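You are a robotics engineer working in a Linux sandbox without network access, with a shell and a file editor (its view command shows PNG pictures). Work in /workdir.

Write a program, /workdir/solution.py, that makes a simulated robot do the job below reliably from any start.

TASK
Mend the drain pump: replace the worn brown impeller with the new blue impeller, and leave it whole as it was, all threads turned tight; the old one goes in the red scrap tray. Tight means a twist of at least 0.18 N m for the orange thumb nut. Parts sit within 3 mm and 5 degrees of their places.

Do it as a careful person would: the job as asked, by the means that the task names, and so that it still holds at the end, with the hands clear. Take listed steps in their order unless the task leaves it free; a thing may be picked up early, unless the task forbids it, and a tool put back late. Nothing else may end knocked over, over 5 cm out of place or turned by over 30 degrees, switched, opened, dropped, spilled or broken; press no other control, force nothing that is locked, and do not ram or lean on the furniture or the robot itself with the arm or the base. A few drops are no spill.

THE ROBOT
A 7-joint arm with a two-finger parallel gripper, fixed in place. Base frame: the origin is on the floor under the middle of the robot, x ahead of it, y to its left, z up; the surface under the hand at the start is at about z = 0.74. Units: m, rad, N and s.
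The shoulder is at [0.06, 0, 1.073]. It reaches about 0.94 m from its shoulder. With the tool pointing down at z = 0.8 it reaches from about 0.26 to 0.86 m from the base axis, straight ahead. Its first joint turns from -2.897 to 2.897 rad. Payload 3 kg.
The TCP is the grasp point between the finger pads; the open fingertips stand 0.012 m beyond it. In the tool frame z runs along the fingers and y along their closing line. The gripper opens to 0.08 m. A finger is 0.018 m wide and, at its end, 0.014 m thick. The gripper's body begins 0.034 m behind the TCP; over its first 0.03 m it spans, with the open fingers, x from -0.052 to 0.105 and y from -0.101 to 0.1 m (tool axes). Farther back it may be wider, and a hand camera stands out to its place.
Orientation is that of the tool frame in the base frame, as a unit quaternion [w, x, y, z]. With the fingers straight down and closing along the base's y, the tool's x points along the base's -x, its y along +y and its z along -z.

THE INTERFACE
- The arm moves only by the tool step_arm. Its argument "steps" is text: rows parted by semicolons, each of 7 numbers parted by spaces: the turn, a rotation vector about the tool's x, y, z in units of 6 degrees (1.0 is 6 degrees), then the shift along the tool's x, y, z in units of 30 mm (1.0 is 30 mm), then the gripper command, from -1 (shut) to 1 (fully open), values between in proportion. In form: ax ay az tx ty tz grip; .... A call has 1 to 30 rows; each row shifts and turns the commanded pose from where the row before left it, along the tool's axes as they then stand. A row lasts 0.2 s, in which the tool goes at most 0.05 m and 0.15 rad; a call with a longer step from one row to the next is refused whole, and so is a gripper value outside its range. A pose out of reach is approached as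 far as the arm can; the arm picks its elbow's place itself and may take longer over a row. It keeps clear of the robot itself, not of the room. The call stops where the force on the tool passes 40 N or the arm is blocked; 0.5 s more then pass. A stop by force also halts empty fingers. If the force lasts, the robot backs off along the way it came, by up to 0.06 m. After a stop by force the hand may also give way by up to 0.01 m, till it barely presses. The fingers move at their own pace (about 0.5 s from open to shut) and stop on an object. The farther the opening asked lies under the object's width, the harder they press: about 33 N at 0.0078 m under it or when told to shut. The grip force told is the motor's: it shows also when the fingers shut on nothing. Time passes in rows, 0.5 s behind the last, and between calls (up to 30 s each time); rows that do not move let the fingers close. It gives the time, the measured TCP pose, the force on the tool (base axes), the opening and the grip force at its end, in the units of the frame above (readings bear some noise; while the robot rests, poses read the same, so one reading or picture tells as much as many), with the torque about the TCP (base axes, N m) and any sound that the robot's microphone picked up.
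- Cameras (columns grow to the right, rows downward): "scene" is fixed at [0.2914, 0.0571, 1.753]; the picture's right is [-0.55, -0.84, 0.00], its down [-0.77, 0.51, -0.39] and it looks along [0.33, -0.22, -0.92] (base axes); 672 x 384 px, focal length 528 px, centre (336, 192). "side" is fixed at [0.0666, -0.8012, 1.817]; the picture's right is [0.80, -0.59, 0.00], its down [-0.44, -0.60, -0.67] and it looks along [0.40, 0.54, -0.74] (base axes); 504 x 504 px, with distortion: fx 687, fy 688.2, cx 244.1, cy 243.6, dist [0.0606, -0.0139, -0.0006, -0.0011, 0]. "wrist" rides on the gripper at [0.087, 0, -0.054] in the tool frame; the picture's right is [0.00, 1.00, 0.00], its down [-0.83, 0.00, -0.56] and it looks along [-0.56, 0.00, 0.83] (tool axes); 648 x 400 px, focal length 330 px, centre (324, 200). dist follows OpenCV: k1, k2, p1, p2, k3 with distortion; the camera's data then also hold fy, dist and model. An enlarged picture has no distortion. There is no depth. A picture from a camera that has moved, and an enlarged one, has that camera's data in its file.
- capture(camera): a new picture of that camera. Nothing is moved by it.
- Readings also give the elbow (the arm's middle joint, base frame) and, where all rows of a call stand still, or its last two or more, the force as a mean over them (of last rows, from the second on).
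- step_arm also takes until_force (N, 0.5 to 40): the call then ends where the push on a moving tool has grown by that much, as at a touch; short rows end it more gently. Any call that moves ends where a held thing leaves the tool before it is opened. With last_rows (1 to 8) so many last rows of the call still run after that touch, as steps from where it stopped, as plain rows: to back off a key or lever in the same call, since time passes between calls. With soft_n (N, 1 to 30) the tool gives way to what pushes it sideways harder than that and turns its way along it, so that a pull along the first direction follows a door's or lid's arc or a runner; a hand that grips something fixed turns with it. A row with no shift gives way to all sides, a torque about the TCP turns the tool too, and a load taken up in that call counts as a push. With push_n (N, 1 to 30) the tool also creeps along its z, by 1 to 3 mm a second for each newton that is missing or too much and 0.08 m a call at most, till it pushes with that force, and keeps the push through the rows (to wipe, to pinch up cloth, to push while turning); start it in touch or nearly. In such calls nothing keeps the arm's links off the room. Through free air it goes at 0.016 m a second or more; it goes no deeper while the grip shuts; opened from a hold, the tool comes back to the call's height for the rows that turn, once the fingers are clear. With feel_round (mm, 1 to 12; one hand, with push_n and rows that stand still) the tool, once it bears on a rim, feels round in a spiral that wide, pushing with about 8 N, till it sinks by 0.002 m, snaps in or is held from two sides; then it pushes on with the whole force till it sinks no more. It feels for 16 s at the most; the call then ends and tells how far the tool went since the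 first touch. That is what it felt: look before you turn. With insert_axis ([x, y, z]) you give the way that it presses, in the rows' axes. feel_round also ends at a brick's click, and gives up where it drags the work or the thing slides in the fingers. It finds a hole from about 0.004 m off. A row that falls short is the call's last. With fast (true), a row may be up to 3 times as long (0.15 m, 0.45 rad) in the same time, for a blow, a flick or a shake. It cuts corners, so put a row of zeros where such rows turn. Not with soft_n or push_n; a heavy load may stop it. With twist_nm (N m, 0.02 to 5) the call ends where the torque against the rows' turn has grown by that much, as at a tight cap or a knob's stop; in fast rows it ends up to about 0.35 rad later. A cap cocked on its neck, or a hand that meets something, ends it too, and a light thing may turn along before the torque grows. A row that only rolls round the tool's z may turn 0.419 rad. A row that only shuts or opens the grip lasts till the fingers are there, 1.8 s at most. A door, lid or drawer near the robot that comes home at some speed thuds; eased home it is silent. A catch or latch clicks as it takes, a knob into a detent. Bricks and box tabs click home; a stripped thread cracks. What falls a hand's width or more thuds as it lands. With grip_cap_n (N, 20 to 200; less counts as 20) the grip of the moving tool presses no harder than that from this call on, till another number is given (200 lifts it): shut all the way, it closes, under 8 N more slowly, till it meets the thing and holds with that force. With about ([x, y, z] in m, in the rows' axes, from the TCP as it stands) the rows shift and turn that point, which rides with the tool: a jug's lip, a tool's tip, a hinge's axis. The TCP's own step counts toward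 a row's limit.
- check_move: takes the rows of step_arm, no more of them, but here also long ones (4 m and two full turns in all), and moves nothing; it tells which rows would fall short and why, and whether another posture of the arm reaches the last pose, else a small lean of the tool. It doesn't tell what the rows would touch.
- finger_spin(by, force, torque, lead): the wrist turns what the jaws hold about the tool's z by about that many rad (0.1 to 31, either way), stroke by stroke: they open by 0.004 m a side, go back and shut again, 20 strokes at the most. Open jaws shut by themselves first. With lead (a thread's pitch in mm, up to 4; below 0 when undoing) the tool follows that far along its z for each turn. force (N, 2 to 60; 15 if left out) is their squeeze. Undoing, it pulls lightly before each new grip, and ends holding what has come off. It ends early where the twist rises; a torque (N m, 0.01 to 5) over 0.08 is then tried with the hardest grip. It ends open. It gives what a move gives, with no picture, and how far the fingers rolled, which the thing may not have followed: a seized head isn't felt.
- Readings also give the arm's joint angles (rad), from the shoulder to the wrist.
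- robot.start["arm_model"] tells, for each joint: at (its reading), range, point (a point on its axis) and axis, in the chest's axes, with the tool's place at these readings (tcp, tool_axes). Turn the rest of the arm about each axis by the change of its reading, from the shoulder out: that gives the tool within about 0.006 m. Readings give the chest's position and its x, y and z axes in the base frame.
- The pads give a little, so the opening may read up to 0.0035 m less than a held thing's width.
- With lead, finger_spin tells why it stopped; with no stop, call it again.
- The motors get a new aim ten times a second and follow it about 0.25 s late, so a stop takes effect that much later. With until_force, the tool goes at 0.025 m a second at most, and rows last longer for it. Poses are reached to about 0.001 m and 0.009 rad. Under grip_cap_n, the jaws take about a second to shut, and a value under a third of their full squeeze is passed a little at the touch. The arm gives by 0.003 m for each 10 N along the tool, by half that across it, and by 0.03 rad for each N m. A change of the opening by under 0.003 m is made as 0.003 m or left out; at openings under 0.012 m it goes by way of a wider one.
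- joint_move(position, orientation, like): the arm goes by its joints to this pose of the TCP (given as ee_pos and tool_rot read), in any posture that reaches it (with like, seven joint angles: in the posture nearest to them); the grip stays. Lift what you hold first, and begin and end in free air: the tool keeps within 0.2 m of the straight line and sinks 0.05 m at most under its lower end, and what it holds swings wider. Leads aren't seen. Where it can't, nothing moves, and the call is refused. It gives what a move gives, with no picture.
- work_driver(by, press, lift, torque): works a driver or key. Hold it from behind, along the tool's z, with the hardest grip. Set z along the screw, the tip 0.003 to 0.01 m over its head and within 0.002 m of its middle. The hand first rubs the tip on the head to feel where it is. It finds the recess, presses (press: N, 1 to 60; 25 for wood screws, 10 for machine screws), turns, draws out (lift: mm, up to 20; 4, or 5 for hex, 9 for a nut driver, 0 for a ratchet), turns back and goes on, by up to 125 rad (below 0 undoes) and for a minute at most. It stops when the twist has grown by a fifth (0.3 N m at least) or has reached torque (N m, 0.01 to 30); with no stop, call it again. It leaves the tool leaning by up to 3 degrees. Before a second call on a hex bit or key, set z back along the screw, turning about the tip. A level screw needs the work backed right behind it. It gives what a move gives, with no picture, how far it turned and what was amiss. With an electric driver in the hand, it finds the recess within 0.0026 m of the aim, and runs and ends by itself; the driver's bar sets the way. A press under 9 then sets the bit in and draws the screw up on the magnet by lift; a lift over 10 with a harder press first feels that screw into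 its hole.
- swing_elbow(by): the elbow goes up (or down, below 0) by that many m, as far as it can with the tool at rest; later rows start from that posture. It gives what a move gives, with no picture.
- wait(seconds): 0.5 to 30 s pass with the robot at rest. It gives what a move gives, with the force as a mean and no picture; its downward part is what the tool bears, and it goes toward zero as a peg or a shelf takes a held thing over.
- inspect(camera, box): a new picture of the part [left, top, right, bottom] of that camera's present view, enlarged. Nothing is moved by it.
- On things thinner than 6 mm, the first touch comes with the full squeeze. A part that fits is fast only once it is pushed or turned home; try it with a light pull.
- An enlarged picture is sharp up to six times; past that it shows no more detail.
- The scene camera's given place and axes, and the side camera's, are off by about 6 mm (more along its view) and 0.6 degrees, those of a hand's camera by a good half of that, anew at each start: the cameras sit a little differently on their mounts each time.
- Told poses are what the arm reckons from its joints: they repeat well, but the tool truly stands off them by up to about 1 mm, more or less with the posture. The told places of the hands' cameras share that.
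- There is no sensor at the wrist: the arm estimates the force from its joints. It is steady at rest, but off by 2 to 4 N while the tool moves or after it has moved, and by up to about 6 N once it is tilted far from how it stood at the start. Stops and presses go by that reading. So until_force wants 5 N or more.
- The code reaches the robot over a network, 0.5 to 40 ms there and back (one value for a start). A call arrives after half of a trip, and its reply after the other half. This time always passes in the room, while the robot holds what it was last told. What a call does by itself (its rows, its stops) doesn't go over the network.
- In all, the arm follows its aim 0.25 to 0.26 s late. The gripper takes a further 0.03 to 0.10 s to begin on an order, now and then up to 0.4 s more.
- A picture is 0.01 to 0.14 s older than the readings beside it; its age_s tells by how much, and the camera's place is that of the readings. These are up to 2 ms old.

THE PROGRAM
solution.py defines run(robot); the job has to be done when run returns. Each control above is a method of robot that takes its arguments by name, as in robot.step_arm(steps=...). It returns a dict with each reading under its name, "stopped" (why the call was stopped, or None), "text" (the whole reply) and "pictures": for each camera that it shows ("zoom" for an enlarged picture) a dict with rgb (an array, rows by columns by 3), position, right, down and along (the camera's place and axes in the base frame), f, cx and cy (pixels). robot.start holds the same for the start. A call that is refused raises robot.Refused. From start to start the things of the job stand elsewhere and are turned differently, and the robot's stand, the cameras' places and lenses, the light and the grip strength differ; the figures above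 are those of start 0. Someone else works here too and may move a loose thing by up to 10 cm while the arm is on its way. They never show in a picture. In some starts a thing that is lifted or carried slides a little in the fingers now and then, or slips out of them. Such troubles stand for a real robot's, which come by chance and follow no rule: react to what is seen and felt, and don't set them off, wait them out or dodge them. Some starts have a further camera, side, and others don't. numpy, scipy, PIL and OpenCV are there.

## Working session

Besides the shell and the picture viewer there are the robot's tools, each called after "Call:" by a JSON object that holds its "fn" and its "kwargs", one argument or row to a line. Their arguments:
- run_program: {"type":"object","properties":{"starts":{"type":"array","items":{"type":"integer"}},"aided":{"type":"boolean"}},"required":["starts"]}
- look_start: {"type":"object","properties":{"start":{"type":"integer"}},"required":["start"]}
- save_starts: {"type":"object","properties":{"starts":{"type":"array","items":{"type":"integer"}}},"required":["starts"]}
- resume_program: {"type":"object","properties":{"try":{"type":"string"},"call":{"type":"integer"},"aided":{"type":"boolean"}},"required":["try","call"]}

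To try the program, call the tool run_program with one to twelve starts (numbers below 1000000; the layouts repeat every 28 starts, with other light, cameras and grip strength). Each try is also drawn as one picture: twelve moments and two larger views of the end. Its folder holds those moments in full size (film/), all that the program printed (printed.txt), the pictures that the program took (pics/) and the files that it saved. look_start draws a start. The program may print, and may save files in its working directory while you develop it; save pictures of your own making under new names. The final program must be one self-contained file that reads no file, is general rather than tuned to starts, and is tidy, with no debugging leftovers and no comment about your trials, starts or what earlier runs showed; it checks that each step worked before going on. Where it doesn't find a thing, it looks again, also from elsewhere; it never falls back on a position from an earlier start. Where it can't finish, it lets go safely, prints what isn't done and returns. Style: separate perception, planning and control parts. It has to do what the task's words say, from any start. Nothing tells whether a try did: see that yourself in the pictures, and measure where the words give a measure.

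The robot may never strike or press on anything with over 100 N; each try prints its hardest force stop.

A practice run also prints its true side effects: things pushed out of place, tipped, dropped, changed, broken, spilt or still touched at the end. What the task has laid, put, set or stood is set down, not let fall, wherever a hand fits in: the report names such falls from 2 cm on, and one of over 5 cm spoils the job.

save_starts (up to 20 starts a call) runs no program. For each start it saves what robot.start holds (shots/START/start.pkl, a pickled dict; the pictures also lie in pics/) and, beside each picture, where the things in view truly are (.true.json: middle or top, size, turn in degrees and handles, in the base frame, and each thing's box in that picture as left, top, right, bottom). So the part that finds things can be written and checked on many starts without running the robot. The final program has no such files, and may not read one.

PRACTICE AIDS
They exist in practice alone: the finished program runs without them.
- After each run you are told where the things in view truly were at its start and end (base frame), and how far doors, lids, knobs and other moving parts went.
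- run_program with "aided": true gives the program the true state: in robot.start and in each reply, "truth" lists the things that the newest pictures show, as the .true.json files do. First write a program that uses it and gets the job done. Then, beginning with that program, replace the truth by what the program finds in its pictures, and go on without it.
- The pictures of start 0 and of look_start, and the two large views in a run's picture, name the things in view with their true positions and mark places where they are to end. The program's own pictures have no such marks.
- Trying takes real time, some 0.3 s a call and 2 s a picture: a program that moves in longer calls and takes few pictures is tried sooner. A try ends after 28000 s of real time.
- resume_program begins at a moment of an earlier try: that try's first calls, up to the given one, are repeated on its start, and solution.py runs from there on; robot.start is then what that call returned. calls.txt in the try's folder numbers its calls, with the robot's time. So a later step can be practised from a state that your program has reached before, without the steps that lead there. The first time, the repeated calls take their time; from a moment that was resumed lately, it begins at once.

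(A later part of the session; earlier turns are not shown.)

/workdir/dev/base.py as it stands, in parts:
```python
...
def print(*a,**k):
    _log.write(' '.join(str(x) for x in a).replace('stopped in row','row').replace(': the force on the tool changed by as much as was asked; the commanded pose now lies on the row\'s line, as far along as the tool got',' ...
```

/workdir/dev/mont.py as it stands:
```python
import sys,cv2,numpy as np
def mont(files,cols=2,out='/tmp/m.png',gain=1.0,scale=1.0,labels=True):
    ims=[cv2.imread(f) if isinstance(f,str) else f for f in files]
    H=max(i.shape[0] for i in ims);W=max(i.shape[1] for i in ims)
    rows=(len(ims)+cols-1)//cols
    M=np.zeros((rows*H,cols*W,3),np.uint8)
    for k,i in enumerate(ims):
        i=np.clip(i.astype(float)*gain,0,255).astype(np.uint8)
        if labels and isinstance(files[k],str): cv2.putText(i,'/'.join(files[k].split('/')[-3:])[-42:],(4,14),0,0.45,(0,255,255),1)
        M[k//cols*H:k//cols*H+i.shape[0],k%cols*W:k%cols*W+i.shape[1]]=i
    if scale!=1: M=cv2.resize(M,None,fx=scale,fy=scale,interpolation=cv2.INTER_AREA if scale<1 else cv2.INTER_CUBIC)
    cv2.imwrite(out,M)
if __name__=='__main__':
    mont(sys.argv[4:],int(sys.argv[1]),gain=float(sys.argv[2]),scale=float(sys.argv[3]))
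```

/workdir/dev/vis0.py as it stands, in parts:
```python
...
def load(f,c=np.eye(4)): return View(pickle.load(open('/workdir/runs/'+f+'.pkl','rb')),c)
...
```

View /tmp/m.png

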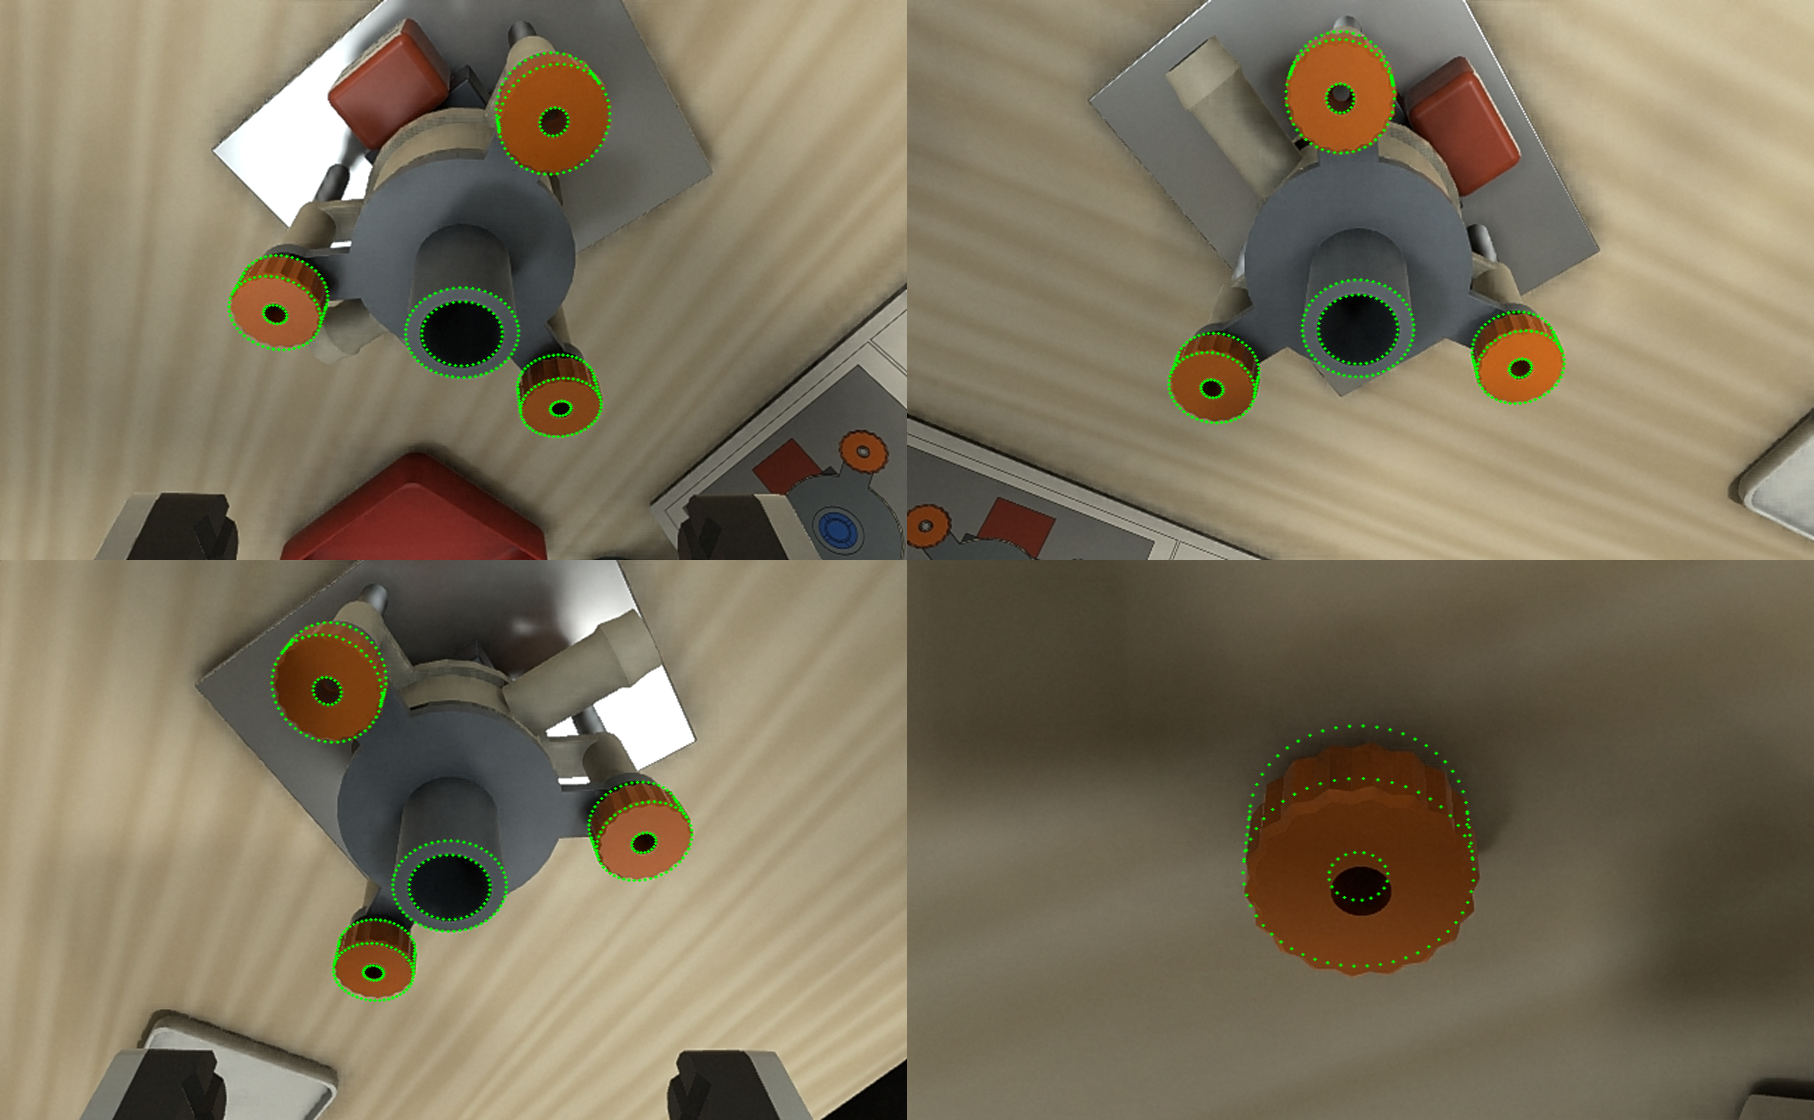

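```bash
cd /workdir; ls; cat src/a_geometry.py; cat dev/vis0.py; cat dev/t1.py
```

```text
dev
pics
runs
shots
solution.py
src
start0
tools_sum.py
"""Replace the impeller of a drain pump.

The pump is taken apart (three thumb nuts, cover, seal ring, worn impeller) and
put together again round the new impeller. Every part is found by fitting a
model of its edges to pictures of the hand camera, both where it lies and in the
fingers, and every step is checked before the next one begins.

Sections: geometry and part models, perception, planning, control, the job.
Units are m, rad, N and s; poses are 4 x 4 matrices in the base frame.
"""
from dataclasses import dataclass, field

import cv2
import numpy as np
from scipy import ndimage
from scipy.spatial.transform import Rotation

MM = 0.001
UP = np.array([0.0, 0.0, 1.0])


# =============================================================================
# Geometry and part models
# =============================================================================

def turn(rotvec):
    return Rotation.from_rotvec(rotvec).as_matrix()


def rotvec_of(matrix):
    return Rotation.from_matrix(matrix).as_rotvec()


def pose(position, rotation=None):
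    result = np.eye(4)
    result[:3, 3] = position
    if rotation is not None:
        result[:3, :3] = rotation
    return result


def upright(position, yaw=0.0):
    return pose(position, turn(yaw * UP))


def inverse(frame):
    return pose(-frame[:3, :3].T @ frame[:3, 3], frame[:3, :3].T)


def apply(frame, points):
    return np.asarray(points) @ frame[:3, :3].T + frame[:3, 3]


def nudged(frame, change):
    """The frame shifted by change[:3] and turned in place by change[3:]."""
    return pose(frame[:3, 3] + change[:3], turn(change[3:]) @ frame[:3, :3])


def yaw_of(frame):
    return float(np.arctan2(frame[1, 0], frame[0, 0]))


def tilt_of(frame):
    return float(np.arccos(np.clip(frame[2, 2], -1, 1)))


def ray(angle):
    return np.array([np.cos(angle), np.sin(angle), 0.0])


def unit(vector):
    return vector / (np.linalg.norm(vector, axis=-1, keepdims=True) + 1e-12)


def wrap(angle, period=2 * np.pi):
    return (angle + period / 2) % period - period / 2


def flat_distance(a, b):
    return float(np.hypot(a[0] - b[0], a[1] - b[1]))


def _slab(start, step, low, high):
    step = np.where(np.abs(step) < 1e-12, 1e-12, step)
    a, b = (low - start) / step, (high - start) / step
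    return np.minimum(a, b), np.maximum(a, b)


def _line(a, b, spacing):
    count = max(2, int(np.linalg.norm(b - a) / spacing))
    share = (np.arange(count)[:, None] + 0.5) / count
    return a + share * (b - a), np.tile(unit(b - a), (count, 1))


SKIN = 0.25 * MM    # solids are shrunk by this much so as not to hide their own edges


class Tube:
    """An upright cylinder, with or without a bore. Sizes are given in mm."""

    def __init__(self, radius, low, high, bore=0.0, at=(0, 0), show="top bottom sides bore"):
        self.radius, self.low, self.high, self.bore = np.array([radius, low, high, bore]) * MM
        self.at = np.array(at[:2]) * MM
        self.show = show.split()

    def _circle(self, radius, height, spacing):
        angle = np.linspace(0, 2 * np.pi, max(20, int(2 * np.pi * radius / spacing)), endpoint=False)
        cos, sin = np.cos(angle), np.sin(angle)
        points = np.stack([self.at[0] + radius * cos, self.at[1] + radius * sin, height + 0 * cos], 1)
        return points, np.stack([-sin, cos, 0 * cos], 1)

    def edges(self, eye, spacing):
        for name, height in (("top", self.high), ("bottom", self.low)):
            if name in self.show:
                yield self._circle(self.radius, height, spacing)
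        if self.bore and "bore" in self.show:
            yield self._circle(self.bore, self.high if eye[2] > self.low else self.low, spacing)
        away = eye[:2] - self.at
        if "sides" in self.show and np.hypot(*away) > 1.5 * self.radius:
            for sign in (-1, 1):
                angle = np.arctan2(away[1], away[0]) + sign * np.arccos(self.radius / np.hypot(*away))
                foot = np.r_[self.at, 0] + self.radius * ray(angle)
                yield _line(foot + self.low * UP, foot + self.high * UP, spacing)

    def _chord(self, points, step, radius):
        offset = points[:, :2] - self.at
        a = np.sum(step[:, :2] ** 2, 1) + 1e-15
        b = np.sum(offset * step[:, :2], 1)
        root = np.sqrt(np.maximum(b * b - a * (np.sum(offset ** 2, 1) - radius ** 2), 0))
        return (-b - root) / a, (-b + root) / a

    def hides(self, points, eye):
        step = eye - points
        enter, leave = _slab(points[:, 2], step[:, 2], self.low - SKIN / 5, self.high + SKIN / 5)
        near, far = self._chord(points, step, self.radius - SKIN)
        enter, leave = np.maximum(np.maximum(enter, near), 0), np.minimum(np.minimum(leave, far), 1)
        hidden = leave > enter
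        if self.bore:
            near, far = self._chord(points, step, self.bore + SKIN)
            hidden &= (near > enter) | (far < leave)
        return hidden


class Box:
    """A box between two corners (mm), turned about the z axis of its part."""

    def __init__(self, low, high, yaw=0.0, show="top"):
        self.low, self.high = np.array(low) * MM, np.array(high) * MM
        self.axes = turn(yaw * UP)
        self.show = show.split()

    def edges(self, eye, spacing):
        (x0, y0, z0), (x1, y1, z1) = self.low, self.high
        corners = [(x0, y0), (x1, y0), (x1, y1), (x0, y1)]
        for name, height in (("top", z1), ("bottom", z0)):
            if name in self.show:
                for a, b in zip(corners, corners[1:] + corners[:1]):
                    points, along = _line(np.r_[a, height], np.r_[b, height], 1.5 * spacing)
                    yield points @ self.axes.T, along @ self.axes.T

    def hides(self, points, eye):
        points, eye = points @ self.axes, eye @ self.axes
        skin = np.array([SKIN, SKIN, -SKIN / 5])
        enter, leave = _slab(points, eye - points, self.low + skin, self.high - skin)
        return np.minimum(leave.min(1), 1) > np.maximum(enter.max(1), 0)


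def hidden_by(solids, frame, points, eye):
    back = inverse(frame)
    points, eye = apply(back, points), apply(back, eye)
    hidden = np.zeros(len(points), bool)
    for solid in solids:
        hidden |= solid.hides(points, eye)
    return hidden
exec(open('/workdir/src/a_geometry.py').read())
import pickle
class View:
    def __init__(self, picture, correction=np.eye(4)):
        self.rgb = picture["rgb"]
        axes = np.stack([picture["right"], picture["down"], picture["along"]], 1)
        self.told = pose(picture["position"], Rotation.from_matrix(axes).as_matrix())
        self.frame = self.told @ correction
        self.f = picture['f']; self.centre=np.array([picture['cx'],picture['cy']])-0.5
        self.tone = cv2.GaussianBlur(np.log(self.rgb.astype(np.float32)+15),(0,0),0.8)
        self.pic=picture
    def project(self,P,frame=None):
        l=apply(inverse(self.frame if frame is None else frame),P)
        return l[...,:2]/l[...,2:]*self.f+self.centre
    def back(self,uv,z):
        d=np.c_[(np.atleast_2d(uv)-self.centre)/self.f,np.ones(len(np.atleast_2d(uv)))]@self.frame[:3,:3].T
        e=self.frame[:3,3]; return e+d*((z-e[2])/d[:,2])[:,None]
def edges(view,solids,frame,spacing=0.0015,extra=()):
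    eye=view.frame[:3,3]; le=apply(inverse(frame),eye)
    E=[(p,t,np.full(len(p),i)) for i,s in enumerate(solids) for p,t in s.edges(le,spacing)]
    P,T,I=[np.concatenate(x) for x in zip(*E)]
    W=apply(frame,P); ok=~hidden_by(solids,frame,W,eye)
    for s,f in extra: ok&=~hidden_by(s,f,W,eye)
    uv=view.project(W); H,Wd=view.rgb.shape[:2]
    ok&=(uv[:,0]>3)&(uv[:,0]<Wd-4)&(uv[:,1]>3)&(uv[:,1]<H-4)
    return P[ok],T[ok],I[ok]
def match(view,frame,P,T,reach):
    W=apply(frame,P); uv=view.project(W); t=unit(view.project(apply(frame,P+T*1e-4))-uv); n=t[:,::-1]*[1,-1]
    scale=view.f/np.linalg.norm(W-view.frame[:3,3],axis=1).mean()
    r=max(2.0,reach*scale); s=np.arange(-np.ceil(r)-1,np.ceil(r)+1.1,0.5)
    prof=0
    for o in(-1.5,0,1.5):
        q=(uv[:,None]+n[:,None]*s[None,:,None]+o*t[:,None]).astype(np.float32)
        prof=prof+cv2.remap(view.tone,q[...,0],q[...,1],cv2.INTER_CUBIC,borderMode=cv2.BORDER_REPLICATE)/3
    g=np.linalg.norm(prof[:,2:]-prof[:,:-2],axis=2); s=s[1:-1]
    peak=(g[:,1:-1]>=g[:,2:])&(g[:,1:-1]>g[:,:-2])
    k=np.argmax(peak*np.sqrt(g[:,1:-1])*np.exp(-0.5*(s[1:-1]/r*1.3)**2),1)+1
    i=np.arange(len(k)); a,b,c=g[i,k-1],g[i,k],g[i,k+1]
    off=s[k]+0.25*np.clip((a-c)/(a-2*b+c-1e-9),-2,2)
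    w=np.clip((b-0.012)/0.06,0,1)*peak.any(1)
    return uv+n*off[:,None],n,w,scale
def draw(view,solids,frame,k=2,gain=1.4,extra=()):
    im=cv2.resize(np.clip(view.rgb[:,:,::-1]*gain,0,255).astype(np.uint8),None,fx=k,fy=k,interpolation=cv2.INTER_CUBIC)
    P,T,I=edges(view,solids,frame,extra=extra)
    for u in (view.project(apply(frame,P))+0.5)*k-0.5: cv2.circle(im,(int(u[0]*16),int(u[1]*16)),16,(0,255,0),-1,cv2.LINE_AA,4)
    return im
def load(f,c=np.eye(4)): return View(pickle.load(open('/workdir/runs/'+f+'.pkl','rb')),c)
def tru(v,name): return [t for t in v.pic['truth'] if name in t['name']]
STUDS=[52*ray(np.pi/2+k*2*np.pi/3) for k in range(3)]
def calib(views,solids,frame,reaches=(5,4,3,2,1.2,0.8,0.6,0.5)):
    x=np.zeros(10)
    def un(x): return nudged(np.eye(4),x[:6]),nudged(frame,np.r_[x[6:9],0,0,x[9]])
    prior=np.array([.004]*3+[.008]*3+[1,1,.0005,1])
    for reach in reaches:
        C,F=un(x); M=[]
        for v in views:
            v.frame=v.told@C; P,T,I=edges(v,solids,F); M.append((v,P)+match(v,F,P,T,reach*MM))
        def res(x):
            C,F=un(x); return np.concatenate([np.sum((v.project(apply(F,P),v.told@C)-q)*n,1)/sc for v,P,q,n,w,sc in M])
        w0=np.concatenate([m[4] for m in M])
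        for it in range(3):
            r=res(x); J=np.stack([(res(x+1e-6*e)-r)/1e-6 for e in np.eye(10)],1)
            w=w0/(1+(r/(0.35*reach*MM))**2)/(0.001)**2
            x=x-np.linalg.solve(J.T@(J*w[:,None])+np.diag(prior**-2.),J.T@(w*r)+x/prior**2)
    C,F=un(x)
    for v in views: v.frame=v.told@C
    return C,F,x,np.median(np.abs(r[w0>0.3]))
exec(open('/workdir/dev/vis0.py').read())
from mont import mont
S=[Tube(12.5,97,108,3.2,at=s) for s in STUDS]+[Tube(14,92,125,10,show='top bore')]
for d in ['006_start0','006_start14']+['011_start%d'%i for i in range(1,13)]:
    V=[load(d+'/cal%dz'%k) for k in range(3)]
    b=tru(V[0],'pump body')[0]; F=upright(np.r_[b['centre'][:2],0.74],np.radians(b['yaw']))
    C,F,x,r=calib(V,S,F); print(d,np.round(x[:3]*1000,1),np.round(np.degrees(x[3:6]),2),np.round(x[6:9]*1000,1),round(np.degrees(x[9]),2),round(r*1000,3))
    if d=='006_start0':
        pickle.dump((C,F),open('/tmp/cal0.pkl','wb')); ims=[draw(v,S,F,1.4) for v in V]+[draw(load('006_start0/nutpark0z',C),[Tube(12.5,5,16,3.2)],upright([0.41,-0.1648,0.74]),1.4)]
mont(ims,2)
```

```bash
cd /workdir; cat dev/base.py; cat dev/mont.py; cat solution.py | tail -80; ls runs
```

```text
import numpy as np, cv2, pickle
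from scipy.spatial.transform import Rotation as Rot

def quat_R(q):
    return Rot.from_quat([q[1],q[2],q[3],q[0]]).as_matrix()
def R_quat(R):
    q=Rot.from_matrix(R).as_quat(); return [float(q[3]),float(q[0]),float(q[1]),float(q[2])]
def down(yaw):
    """tool pointing down, tool's -x along heading yaw"""
    c,s=np.cos(yaw),np.sin(yaw)
    return np.array([[-c,-s,0],[-s,c,0],[0,0,-1.]])
def project(pic,P):
    d=np.asarray(P,float)-pic['position']
    z=d@pic['along']
    return np.stack([pic['cx']+pic['f']*(d@pic['right'])/z, pic['cy']+pic.get('fy',pic['f'])*(d@pic['down'])/z],-1)
CAM_P=np.array([0.087,0,-0.054]); CAM_AL=np.array([-0.565,0,0.825])
class Arm:
    def __init__(s,robot):
        s.r=robot; s.last=robot.start; s.grip=1.0; s.n=0
    @property
    def p(s): return np.array(s.last['ee_pos'])
    @property
    def R(s): return quat_R(s.last['tool_rot'])
    def rows(s,p,R,step=0.045,ang=0.14,grip=None):
        g=s.grip if grip is None else grip
        p0,R0=s.p,s.R
        rv=Rot.from_matrix(R0.T@R).as_rotvec()
        n=int(max(1,np.ceil(np.linalg.norm(p-p0)/step),np.ceil(np.linalg.norm(rv)/ang)))
        out=[];Rc=R0
        for i in range(n):
            out.append(np.r_[rv/n/np.radians(6),Rc.T@(p-p0)/n/0.03,g])
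            Rc=Rc@Rot.from_rotvec(rv/n).as_matrix()
        return out
    def send(s,rows,**kw):
        s.last=s.r.step_arm(steps=';'.join(' '.join('%.4f'%v for v in r) for r in rows),**kw)
        s.grip=rows[-1][6]
        return s.last
    def move(s,p,R=None,step=0.045,grip=None,tag='',**kw):
        R=s.R if R is None else R
        p=np.asarray(p,float)
        rows=s.rows(p,R,step,grip=grip)
        for i in range(0,len(rows),30):
            s.send(rows[i:i+30],**kw)
            if s.last['stopped']: break
        s.say('move '+tag,p)
        return s.last
    def say(s,tag,p=None):
        l=s.last
        print(tag,'t',l['t'],'p',l['ee_pos'],'err',None if p is None else np.round((s.p-p)*1000,1),'F',l['ft_force'],'M',l['moment'],'gap',l['finger_gap'],l['grip_force'],'q7',l['joint angles'][6],'stop',l['stopped'],flush=True)
    def jaws(s,gap,**kw):
        g=float(np.clip(gap/0.04-1,-1,1))
        s.send([np.r_[np.zeros(6),g]],**kw); s.say('jaws')
    def zoom(s,cam,pic,P,half,name=None):
        uv=project(pic,P); d=(np.asarray(P)-pic['position'])@pic['along']
        h=half*pic['f']/d; H,W=pic['rgb'].shape[:2]
        box=[int(max(0,uv[0]-h)),int(max(0,uv[1]-h)),int(min(W,uv[0]+h)),int(min(H,uv[1]+h))]
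        z=s.r.inspect(camera=cam,box=box)['pictures']['zoom']
        if name: cv2.imwrite(name+'.png',z['rgb'][:,:,::-1]); pickle.dump(z,open(name+'.pkl','wb'))
        return z
    def snap(s,name=None,cam='wrist'):
        z=s.r.capture(camera=cam)['pictures'][cam]
        if name: cv2.imwrite(name+'.png',z['rgb'][:,:,::-1]); pickle.dump(z,open(name+'.pkl','wb'))
        return z
    def look(s,P,yaw,dist,pitch=0.0):
        R=down(yaw)@Rot.from_rotvec([0,pitch,0]).as_matrix()
        s.move(np.asarray(P)-R@(CAM_P+dist*CAM_AL),R,tag='look')
    def fine(s,p,R=None,tol=0.0003,n=4,**kw):
        R=s.R if R is None else R
        for i in range(n):
            s.move(p,R,**kw)
            if np.linalg.norm(s.p-p)<tol or s.last['stopped']: break
    def rollrows(s,a,g):
        n=int(np.ceil(abs(a)/0.41))
        return [np.r_[0,0,a/n/np.radians(6),0,0,0,g] for i in range(n)]
    def truth(s,name=None):
        t=s.r.capture(camera='wrist')['truth']
        return [x for x in t if name is None or name in x['name']]
def G(gap): return float(np.clip(gap/0.04-1,-1,1))
def Z(g): return np.r_[np.zeros(6),g]
def U(a): return np.array([np.cos(a),np.sin(a)])
def head(p): return np.arctan2(p[1],p[0]-0.06)
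def tr(a,name,near=None):
    t=[x for x in a.tt if name in x['name']]
    if near is not None: t.sort(key=lambda x:np.hypot(*(np.array(x.get('centre',x.get('top'))[:2])-near[:2])))
    return t[0]
def shot(a,name,P=None,half=0.07):
    r=a.r.capture(camera='wrist'); w=r['pictures']['wrist']; a.tt=r['truth']
    w['ee']=a.last['ee_pos']; w['rot']=a.last['tool_rot']; w['truth']=r['truth']; w['gap']=a.last['finger_gap']
    cv2.imwrite(name+'.png',w['rgb'][:,:,::-1]); pickle.dump(w,open(name+'.pkl','wb'))
    if P is not None:
        z=a.zoom('wrist',w,P,half); z.update(ee=w['ee'],rot=w['rot'],truth=w['truth'],gap=w['gap'])
        cv2.imwrite(name+'z.png',z['rgb'][:,:,::-1]); pickle.dump(z,open(name+'z.pkl','wb'))
    print(name,[(t['name'][-8:],t['centre'],t['yaw'],t['tilt']) for t in a.tt if 'centre' in t and any(k in t['name'] for k in('pump b','cover','nut','ring','impel'))])
def near_yaw(y,period,ref):
    return y+period*np.round((ref-y)/period)
def setdown(a,xy,z,yaw,open_gap,up=0.06):
    a.move(np.r_[xy,a.p[2]],down(yaw))
    a.move(np.r_[xy,z+0.006],down(yaw),step=0.03)
    a.move(np.r_[xy,z-0.004],down(yaw),step=0.001,until_force=5,tag='touch')
    a.jaws(open_gap)
    a.move(np.r_[xy,z+up],down(yaw),step=0.03)
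_log=open('log.txt','w')
def print(*a,**k):
    _log.write(' '.join(str(x) for x in a).replace('stopped in row','row').replace(': the force on the tool changed by as much as was asked; the commanded pose now lies on the row\'s line, as far along as the tool got',' TOUCH')+'\n'); _log.flush()
import sys,cv2,numpy as np
def mont(files,cols=2,out='/tmp/m.png',gain=1.0,scale=1.0,labels=True):
    ims=[cv2.imread(f) if isinstance(f,str) else f for f in files]
    H=max(i.shape[0] for i in ims);W=max(i.shape[1] for i in ims)
    rows=(len(ims)+cols-1)//cols
    M=np.zeros((rows*H,cols*W,3),np.uint8)
    for k,i in enumerate(ims):
        i=np.clip(i.astype(float)*gain,0,255).astype(np.uint8)
        if labels and isinstance(files[k],str): cv2.putText(i,'/'.join(files[k].split('/')[-3:])[-42:],(4,14),0,0.45,(0,255,255),1)
        M[k//cols*H:k//cols*H+i.shape[0],k%cols*W:k%cols*W+i.shape[1]]=i
    if scale!=1: M=cv2.resize(M,None,fx=scale,fy=scale,interpolation=cv2.INTER_AREA if scale<1 else cv2.INTER_CUBIC)
    cv2.imwrite(out,M)
if __name__=='__main__':
    mont(sys.argv[4:],int(sys.argv[1]),gain=float(sys.argv[2]),scale=float(sys.argv[3]))
            if s.last['stopped']: break
        s.say('move '+tag,p)
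        return s.last
    def say(s,tag,p=None):
        l=s.last
        print(tag,'t',l['t'],'p',l['ee_pos'],'err',None if p is None else np.round((s.p-p)*1000,1),'F',l['ft_force'],'M',l['moment'],'gap',l['finger_gap'],l['grip_force'],'q7',l['joint angles'][6],'stop',l['stopped'],flush=True)
    def jaws(s,gap,**kw):
        g=float(np.clip(gap/0.04-1,-1,1))
        s.send([np.r_[np.zeros(6),g]],**kw); s.say('jaws')
    def zoom(s,cam,pic,P,half,name=None):
        uv=project(pic,P); d=(np.asarray(P)-pic['position'])@pic['along']
        h=half*pic['f']/d; H,W=pic['rgb'].shape[:2]
        box=[int(max(0,uv[0]-h)),int(max(0,uv[1]-h)),int(min(W,uv[0]+h)),int(min(H,uv[1]+h))]
        z=s.r.inspect(camera=cam,box=box)['pictures']['zoom']
        if name: cv2.imwrite(name+'.png',z['rgb'][:,:,::-1]); pickle.dump(z,open(name+'.pkl','wb'))
        return z
    def snap(s,name=None,cam='wrist'):
        z=s.r.capture(camera=cam)['pictures'][cam]
        if name: cv2.imwrite(name+'.png',z['rgb'][:,:,::-1]); pickle.dump(z,open(name+'.pkl','wb'))
        return z
    def look(s,P,yaw,dist,pitch=0.0):
        R=down(yaw)@Rot.from_rotvec([0,pitch,0]).as_matrix()
        s.move(np.asarray(P)-R@(CAM_P+dist*CAM_AL),R,tag='look')
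    def fine(s,p,R=None,tol=0.0003,n=4,**kw):
        R=s.R if R is None else R
        for i in range(n):
            s.move(p,R,**kw)
            if np.linalg.norm(s.p-p)<tol or s.last['stopped']: break
    def rollrows(s,a,g):
        n=int(np.ceil(abs(a)/0.41))
        return [np.r_[0,0,a/n/np.radians(6),0,0,0,g] for i in range(n)]
    def truth(s,name=None):
        t=s.r.capture(camera='wrist')['truth']
        return [x for x in t if name is None or name in x['name']]
def G(gap): return float(np.clip(gap/0.04-1,-1,1))
def Z(g): return np.r_[np.zeros(6),g]
def U(a): return np.array([np.cos(a),np.sin(a)])
def head(p): return np.arctan2(p[1],p[0]-0.06)
def tr(a,name,near=None):
    t=[x for x in a.tt if name in x['name']]
    if near is not None: t.sort(key=lambda x:np.hypot(*(np.array(x.get('centre',x.get('top'))[:2])-near[:2])))
    return t[0]
def shot(a,name,P=None,half=0.07):
    r=a.r.capture(camera='wrist'); w=r['pictures']['wrist']; a.tt=r['truth']
    w['ee']=a.last['ee_pos']; w['rot']=a.last['tool_rot']; w['truth']=r['truth']; w['gap']=a.last['finger_gap']
    cv2.imwrite(name+'.png',w['rgb'][:,:,::-1]); pickle.dump(w,open(name+'.pkl','wb'))
    if P is not None:
        z=a.zoom('wrist',w,P,half); z.update(ee=w['ee'],rot=w['rot'],truth=w['truth'],gap=w['gap'])
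        cv2.imwrite(name+'z.png',z['rgb'][:,:,::-1]); pickle.dump(z,open(name+'z.pkl','wb'))
    print(name,[(t['name'][-8:],t['centre'],t['yaw'],t['tilt']) for t in a.tt if 'centre' in t and any(k in t['name'] for k in('pump b','cover','nut','ring','impel'))])
def near_yaw(y,period,ref):
    return y+period*np.round((ref-y)/period)
def setdown(a,xy,z,yaw,open_gap,up=0.06):
    a.move(np.r_[xy,a.p[2]],down(yaw))
    a.move(np.r_[xy,z+0.006],down(yaw),step=0.03)
    a.move(np.r_[xy,z-0.004],down(yaw),step=0.001,until_force=5,tag='touch')
    a.jaws(open_gap)
    a.move(np.r_[xy,z+up],down(yaw),step=0.03)
_log=open('log.txt','w')
def print(*a,**k):
    _log.write(' '.join(str(x) for x in a).replace('stopped in row','row').replace(': the force on the tool changed by as much as was asked; the commanded pose now lies on the row\'s line, as far along as the tool got',' TOUCH')+'\n'); _log.flush()
def run(robot):
    a=Arm(robot); a.tt=robot.start['truth']
    def upd():
        a.tt=robot.capture(camera='scene')['truth']
    b=tr(a,'pump body'); C=np.array(b['centre'][:2]); yaw=np.radians(b['yaw'])
    scrap=np.array(tr(a,'scrap')['top']); blue=np.array(tr(a,'blue imp')['centre'])
    h=head(C); side=np.round(np.arctan2(*(blue-scrap)[1::-1])/(np.pi/2))*np.pi/2-np.pi/2
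    f,l=U(side),U(side+np.pi/2)
    a.move(np.r_[C-0.05*f,1.05],down(h)); shot(a,'over')
    for k,(dy,z) in enumerate([(-1.2,0.92),(0.6,0.97),(2.2,0.92)]):
        C=np.array(tr(a,'pump body')['centre'][:2])
        a.move(np.r_[C,z],down(h+dy)); shot(a,'cal%d'%k,np.r_[C,0.848],0.075)
    a.move(np.r_[blue[:2],0.92],down(head(blue)),grip=G(0.04)); shot(a,'blue0'); blue=np.array(tr(a,'blue imp')['centre'])
    a.move(np.r_[blue[:2],0.84]);  shot(a,'blue1',blue,0.04); blue=np.array(tr(a,'blue imp')['centre'])
    a.fine(np.r_[blue[:2],0.780],step=0.02,n=2); a.jaws(0); shot(a,'bluegrip')
    a.move(a.p+[0,0,0.03],step=0.01,tag='lift'); shot(a,'held0'); a.move(np.r_[blue[:2],0.90],tag='up'); shot(a,'held1',a.p-[0,0,0.015],0.03)
    sp=C-0.16*f
    a.move(np.r_[sp,0.90],down(head(sp)),tag='carry'); shot(a,'held2')
    setdown(a,sp,0.776,head(sp),0.04,0.08); shot(a,'put')
003_start0
004_start0
005_start0
006_start0
006_start14
007_start0
008_start0
009_start0
010_start0
011_start1
011_start10
011_start11
011_start12
011_start2
011_start3
011_start4
011_start5
011_start6
011_start7
011_start8
011_start9
```

View /workdir/start0/pics/000_scene.png

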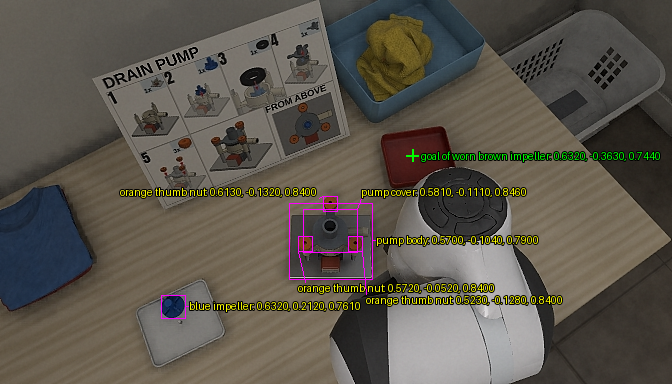

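```bash
cd /workdir; python3 dev/t1.py; python3 - <<'E'
import pickle
p=pickle.load(open('/workdir/runs/006_start0/cal0z.pkl','rb'))
for t in p['truth']: print(t)
print({k:v for k,v in p.items() if k not in('rgb','truth')})
E
```

```text
006_start0 [-0.4 -3.6 -1.9] [-0.08  0.05  0.05] [ 1.9 -0.4  0. ] 0.43 0.213
006_start14 [ 0.2 -0.7 -4.6] [0.52 0.28 0.16] [ 1.9 -0.3 -0.1] -0.5 0.253
011_start1 [-2.  -1.7 -1. ] [-0.13 -0.07 -0.01] [-0.3  0.3  0. ] -0.89 0.247
011_start2 [ 1.4 -1.5  7.4] [-0.22 -0.36 -0.27] [ 0.5 -0.4  0.1] 0.35 0.226
011_start3 [ 1.3 -1.4 -0. ] [-0.2   0.19  0.09] [-0.9  0.8  0. ] 0.09 0.228
011_start4 [-3.3 -0.7  1.7] [0.09 0.05 0.1 ] [-1.3  1.3  0. ] 0.26 0.222
011_start5 [ 2.1 -1.3 -0.3] [-0.61  0.16  0.05] [0.3 0.3 0. ] 0.4 0.235
011_start6 [0.5 2.1 5.3] [0.29 0.08 0.05] [-0.2 -1.6  0.1] -0.62 0.225
011_start7 [-2.   3.3 -2.9] [-0.33  0.15  0.15] [ 0.7 -0.4 -0.1] -0.7 0.254
011_start8 [-1.7 -0.7  3.1] [-0.26 -0.16 -0.06] [ 1.  -0.4  0. ] 0.36 0.215
011_start9 [-2. -3. -2.] [-0.21  0.07  0.1 ] [1.3 0.3 0. ] 0.24 0.232
011_start10 [-1.8 -0.3 -4.8] [-0.08 -0.19 -0.09] [-0.6  0.4 -0.1] 0.32 0.223
011_start11 [-2.5 -1.7  6.9] [0.03 0.14 0.15] [0.5 0.3 0.1] -0.17 0.242
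011_start12 [ 0.1  0.2 -0.2] [-0.14 -0.04 -0.02] [ 1.8  0.4 -0. ] -0.08 0.233
{'name': 'pump body', 'centre': [0.57, -0.104, 0.79], 'size': [0.16, 0.13, 0.101], 'yaw': -123.0, 'tilt': 0, 'foot_top_z': [0.74, 0.841]}
{'name': 'blue impeller', 'centre': [0.632, 0.212, 0.761], 'size': [0.044, 0.044, 0.034], 'yaw': 21.0, 'tilt': 0, 'foot_top_z': [0.744, 0.778]}
{'name': 'pump cover', 'centre': [0.581, -0.111, 0.846], 'size': [0.11, 0.099, 0.038], 'yaw': -123.0, 'tilt': 0, 'foot_top_z': [0.827, 0.865]}
{'name': 'orange thumb nut', 'centre': [0.613, -0.132, 0.84], 'size': [0.026, 0.026, 0.016], 'yaw': -123.0, 'tilt': 0, 'foot_top_z': [0.832, 0.848]}
{'name': 'orange thumb nut', 'centre': [0.572, -0.052, 0.84], 'size': [0.026, 0.026, 0.016], 'yaw': -123.0, 'tilt': 0, 'foot_top_z': [0.832, 0.848]}
{'name': 'orange thumb nut', 'centre': [0.523, -0.128, 0.84], 'size': [0.026, 0.026, 0.016], 'yaw': -123.0, 'tilt': 0, 'foot_top_z': [0.832, 0.848]}
{'name': 'scrap', 'top': [0.632, -0.363, 0.744], 'size': [0.134, 0.114], 'yaw': -113.0}
{'name': 'red scrap tray', 'centre': [0.632, -0.363, 0.754], 'size': [0.14, 0.12, 0.028], 'yaw': -113.0, 'tilt': 0, 'foot_top_z': [0.74, 0.768]}
{'name': 'pump leaflet', 'centre': [0.884, -0.081, 0.873], 'size': [0.42, 0.193, 0.265], 'yaw': -98.0, 'tilt': 0, 'foot_top_z': [0.74, 1.005]}
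{'name': 'spares tray', 'centre': [0.597, 0.213, 0.748], 'size': [0.14, 0.12, 0.016], 'yaw': -96.0, 'tilt': 0, 'foot_top_z': [0.74, 0.756]}
{'position': array([ 0.5403, -0.0237,  0.9838]), 'right': array([ 0.9339,  0.3575, -0.0011]), 'down': array([ 0.2956, -0.7704,  0.565 ]), 'along': array([ 0.2011, -0.5279, -0.8251]), 'f': 428.5, 'cx': 327.2, 'cy': 216.9, 'age_s': 0.046, 'ee': [0.5704, -0.1047, 0.93], 'rot': [0.001, 0.567, 0.824, -0.002], 'gap': 0.0799}
```

View /tmp/m.png

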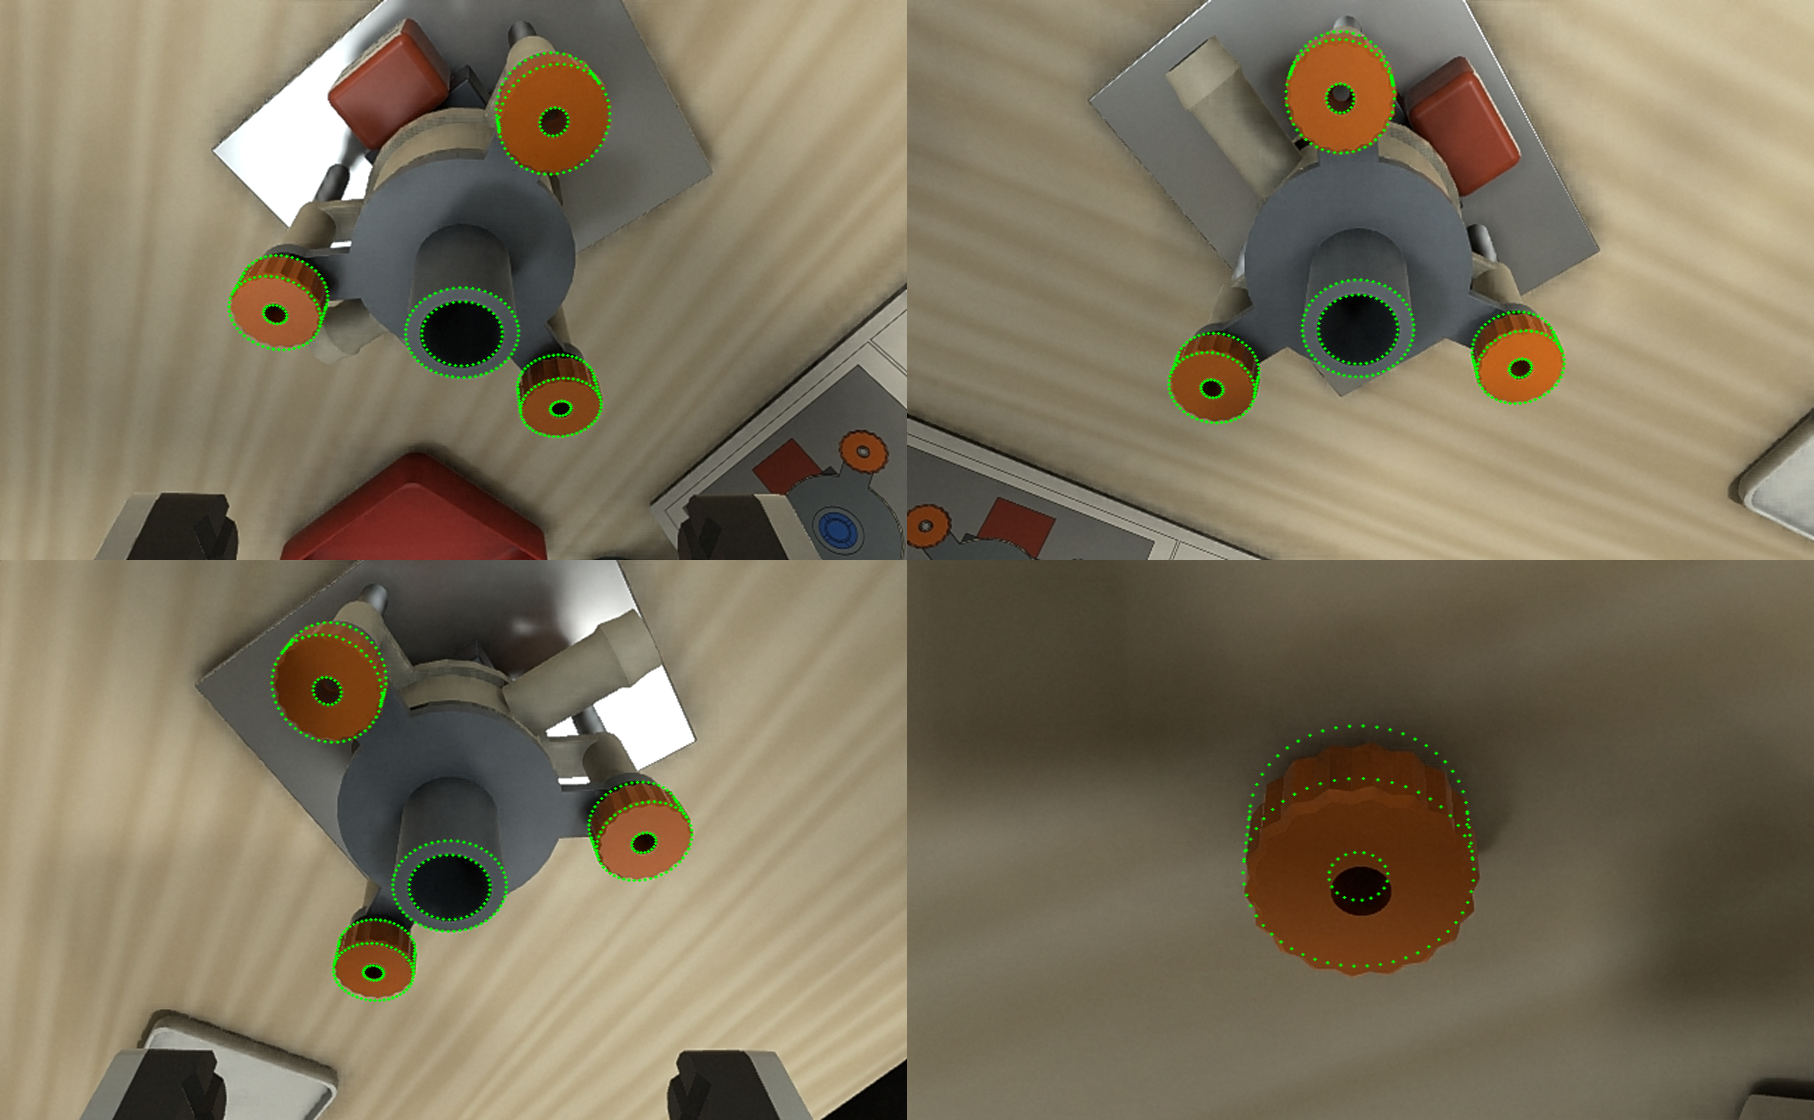

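```bash
cd /workdir/runs; python3 ../dev/mont.py 3 1.3 1 006_start0/nutheld0.png 006_start0/nonutsz.png 006_start0/covergrip.png 006_start0/coverheld.png 006_start0/coverparkz.png 006_start0/ring0z.png 006_start0/ring1z.png 007_start0/ringgrip.png 007_start0/ringheld.png 007_start0/ringparkz.png 007_start0/old0z.png 007_start0/oldheld.png
```

```text
(no output)
```

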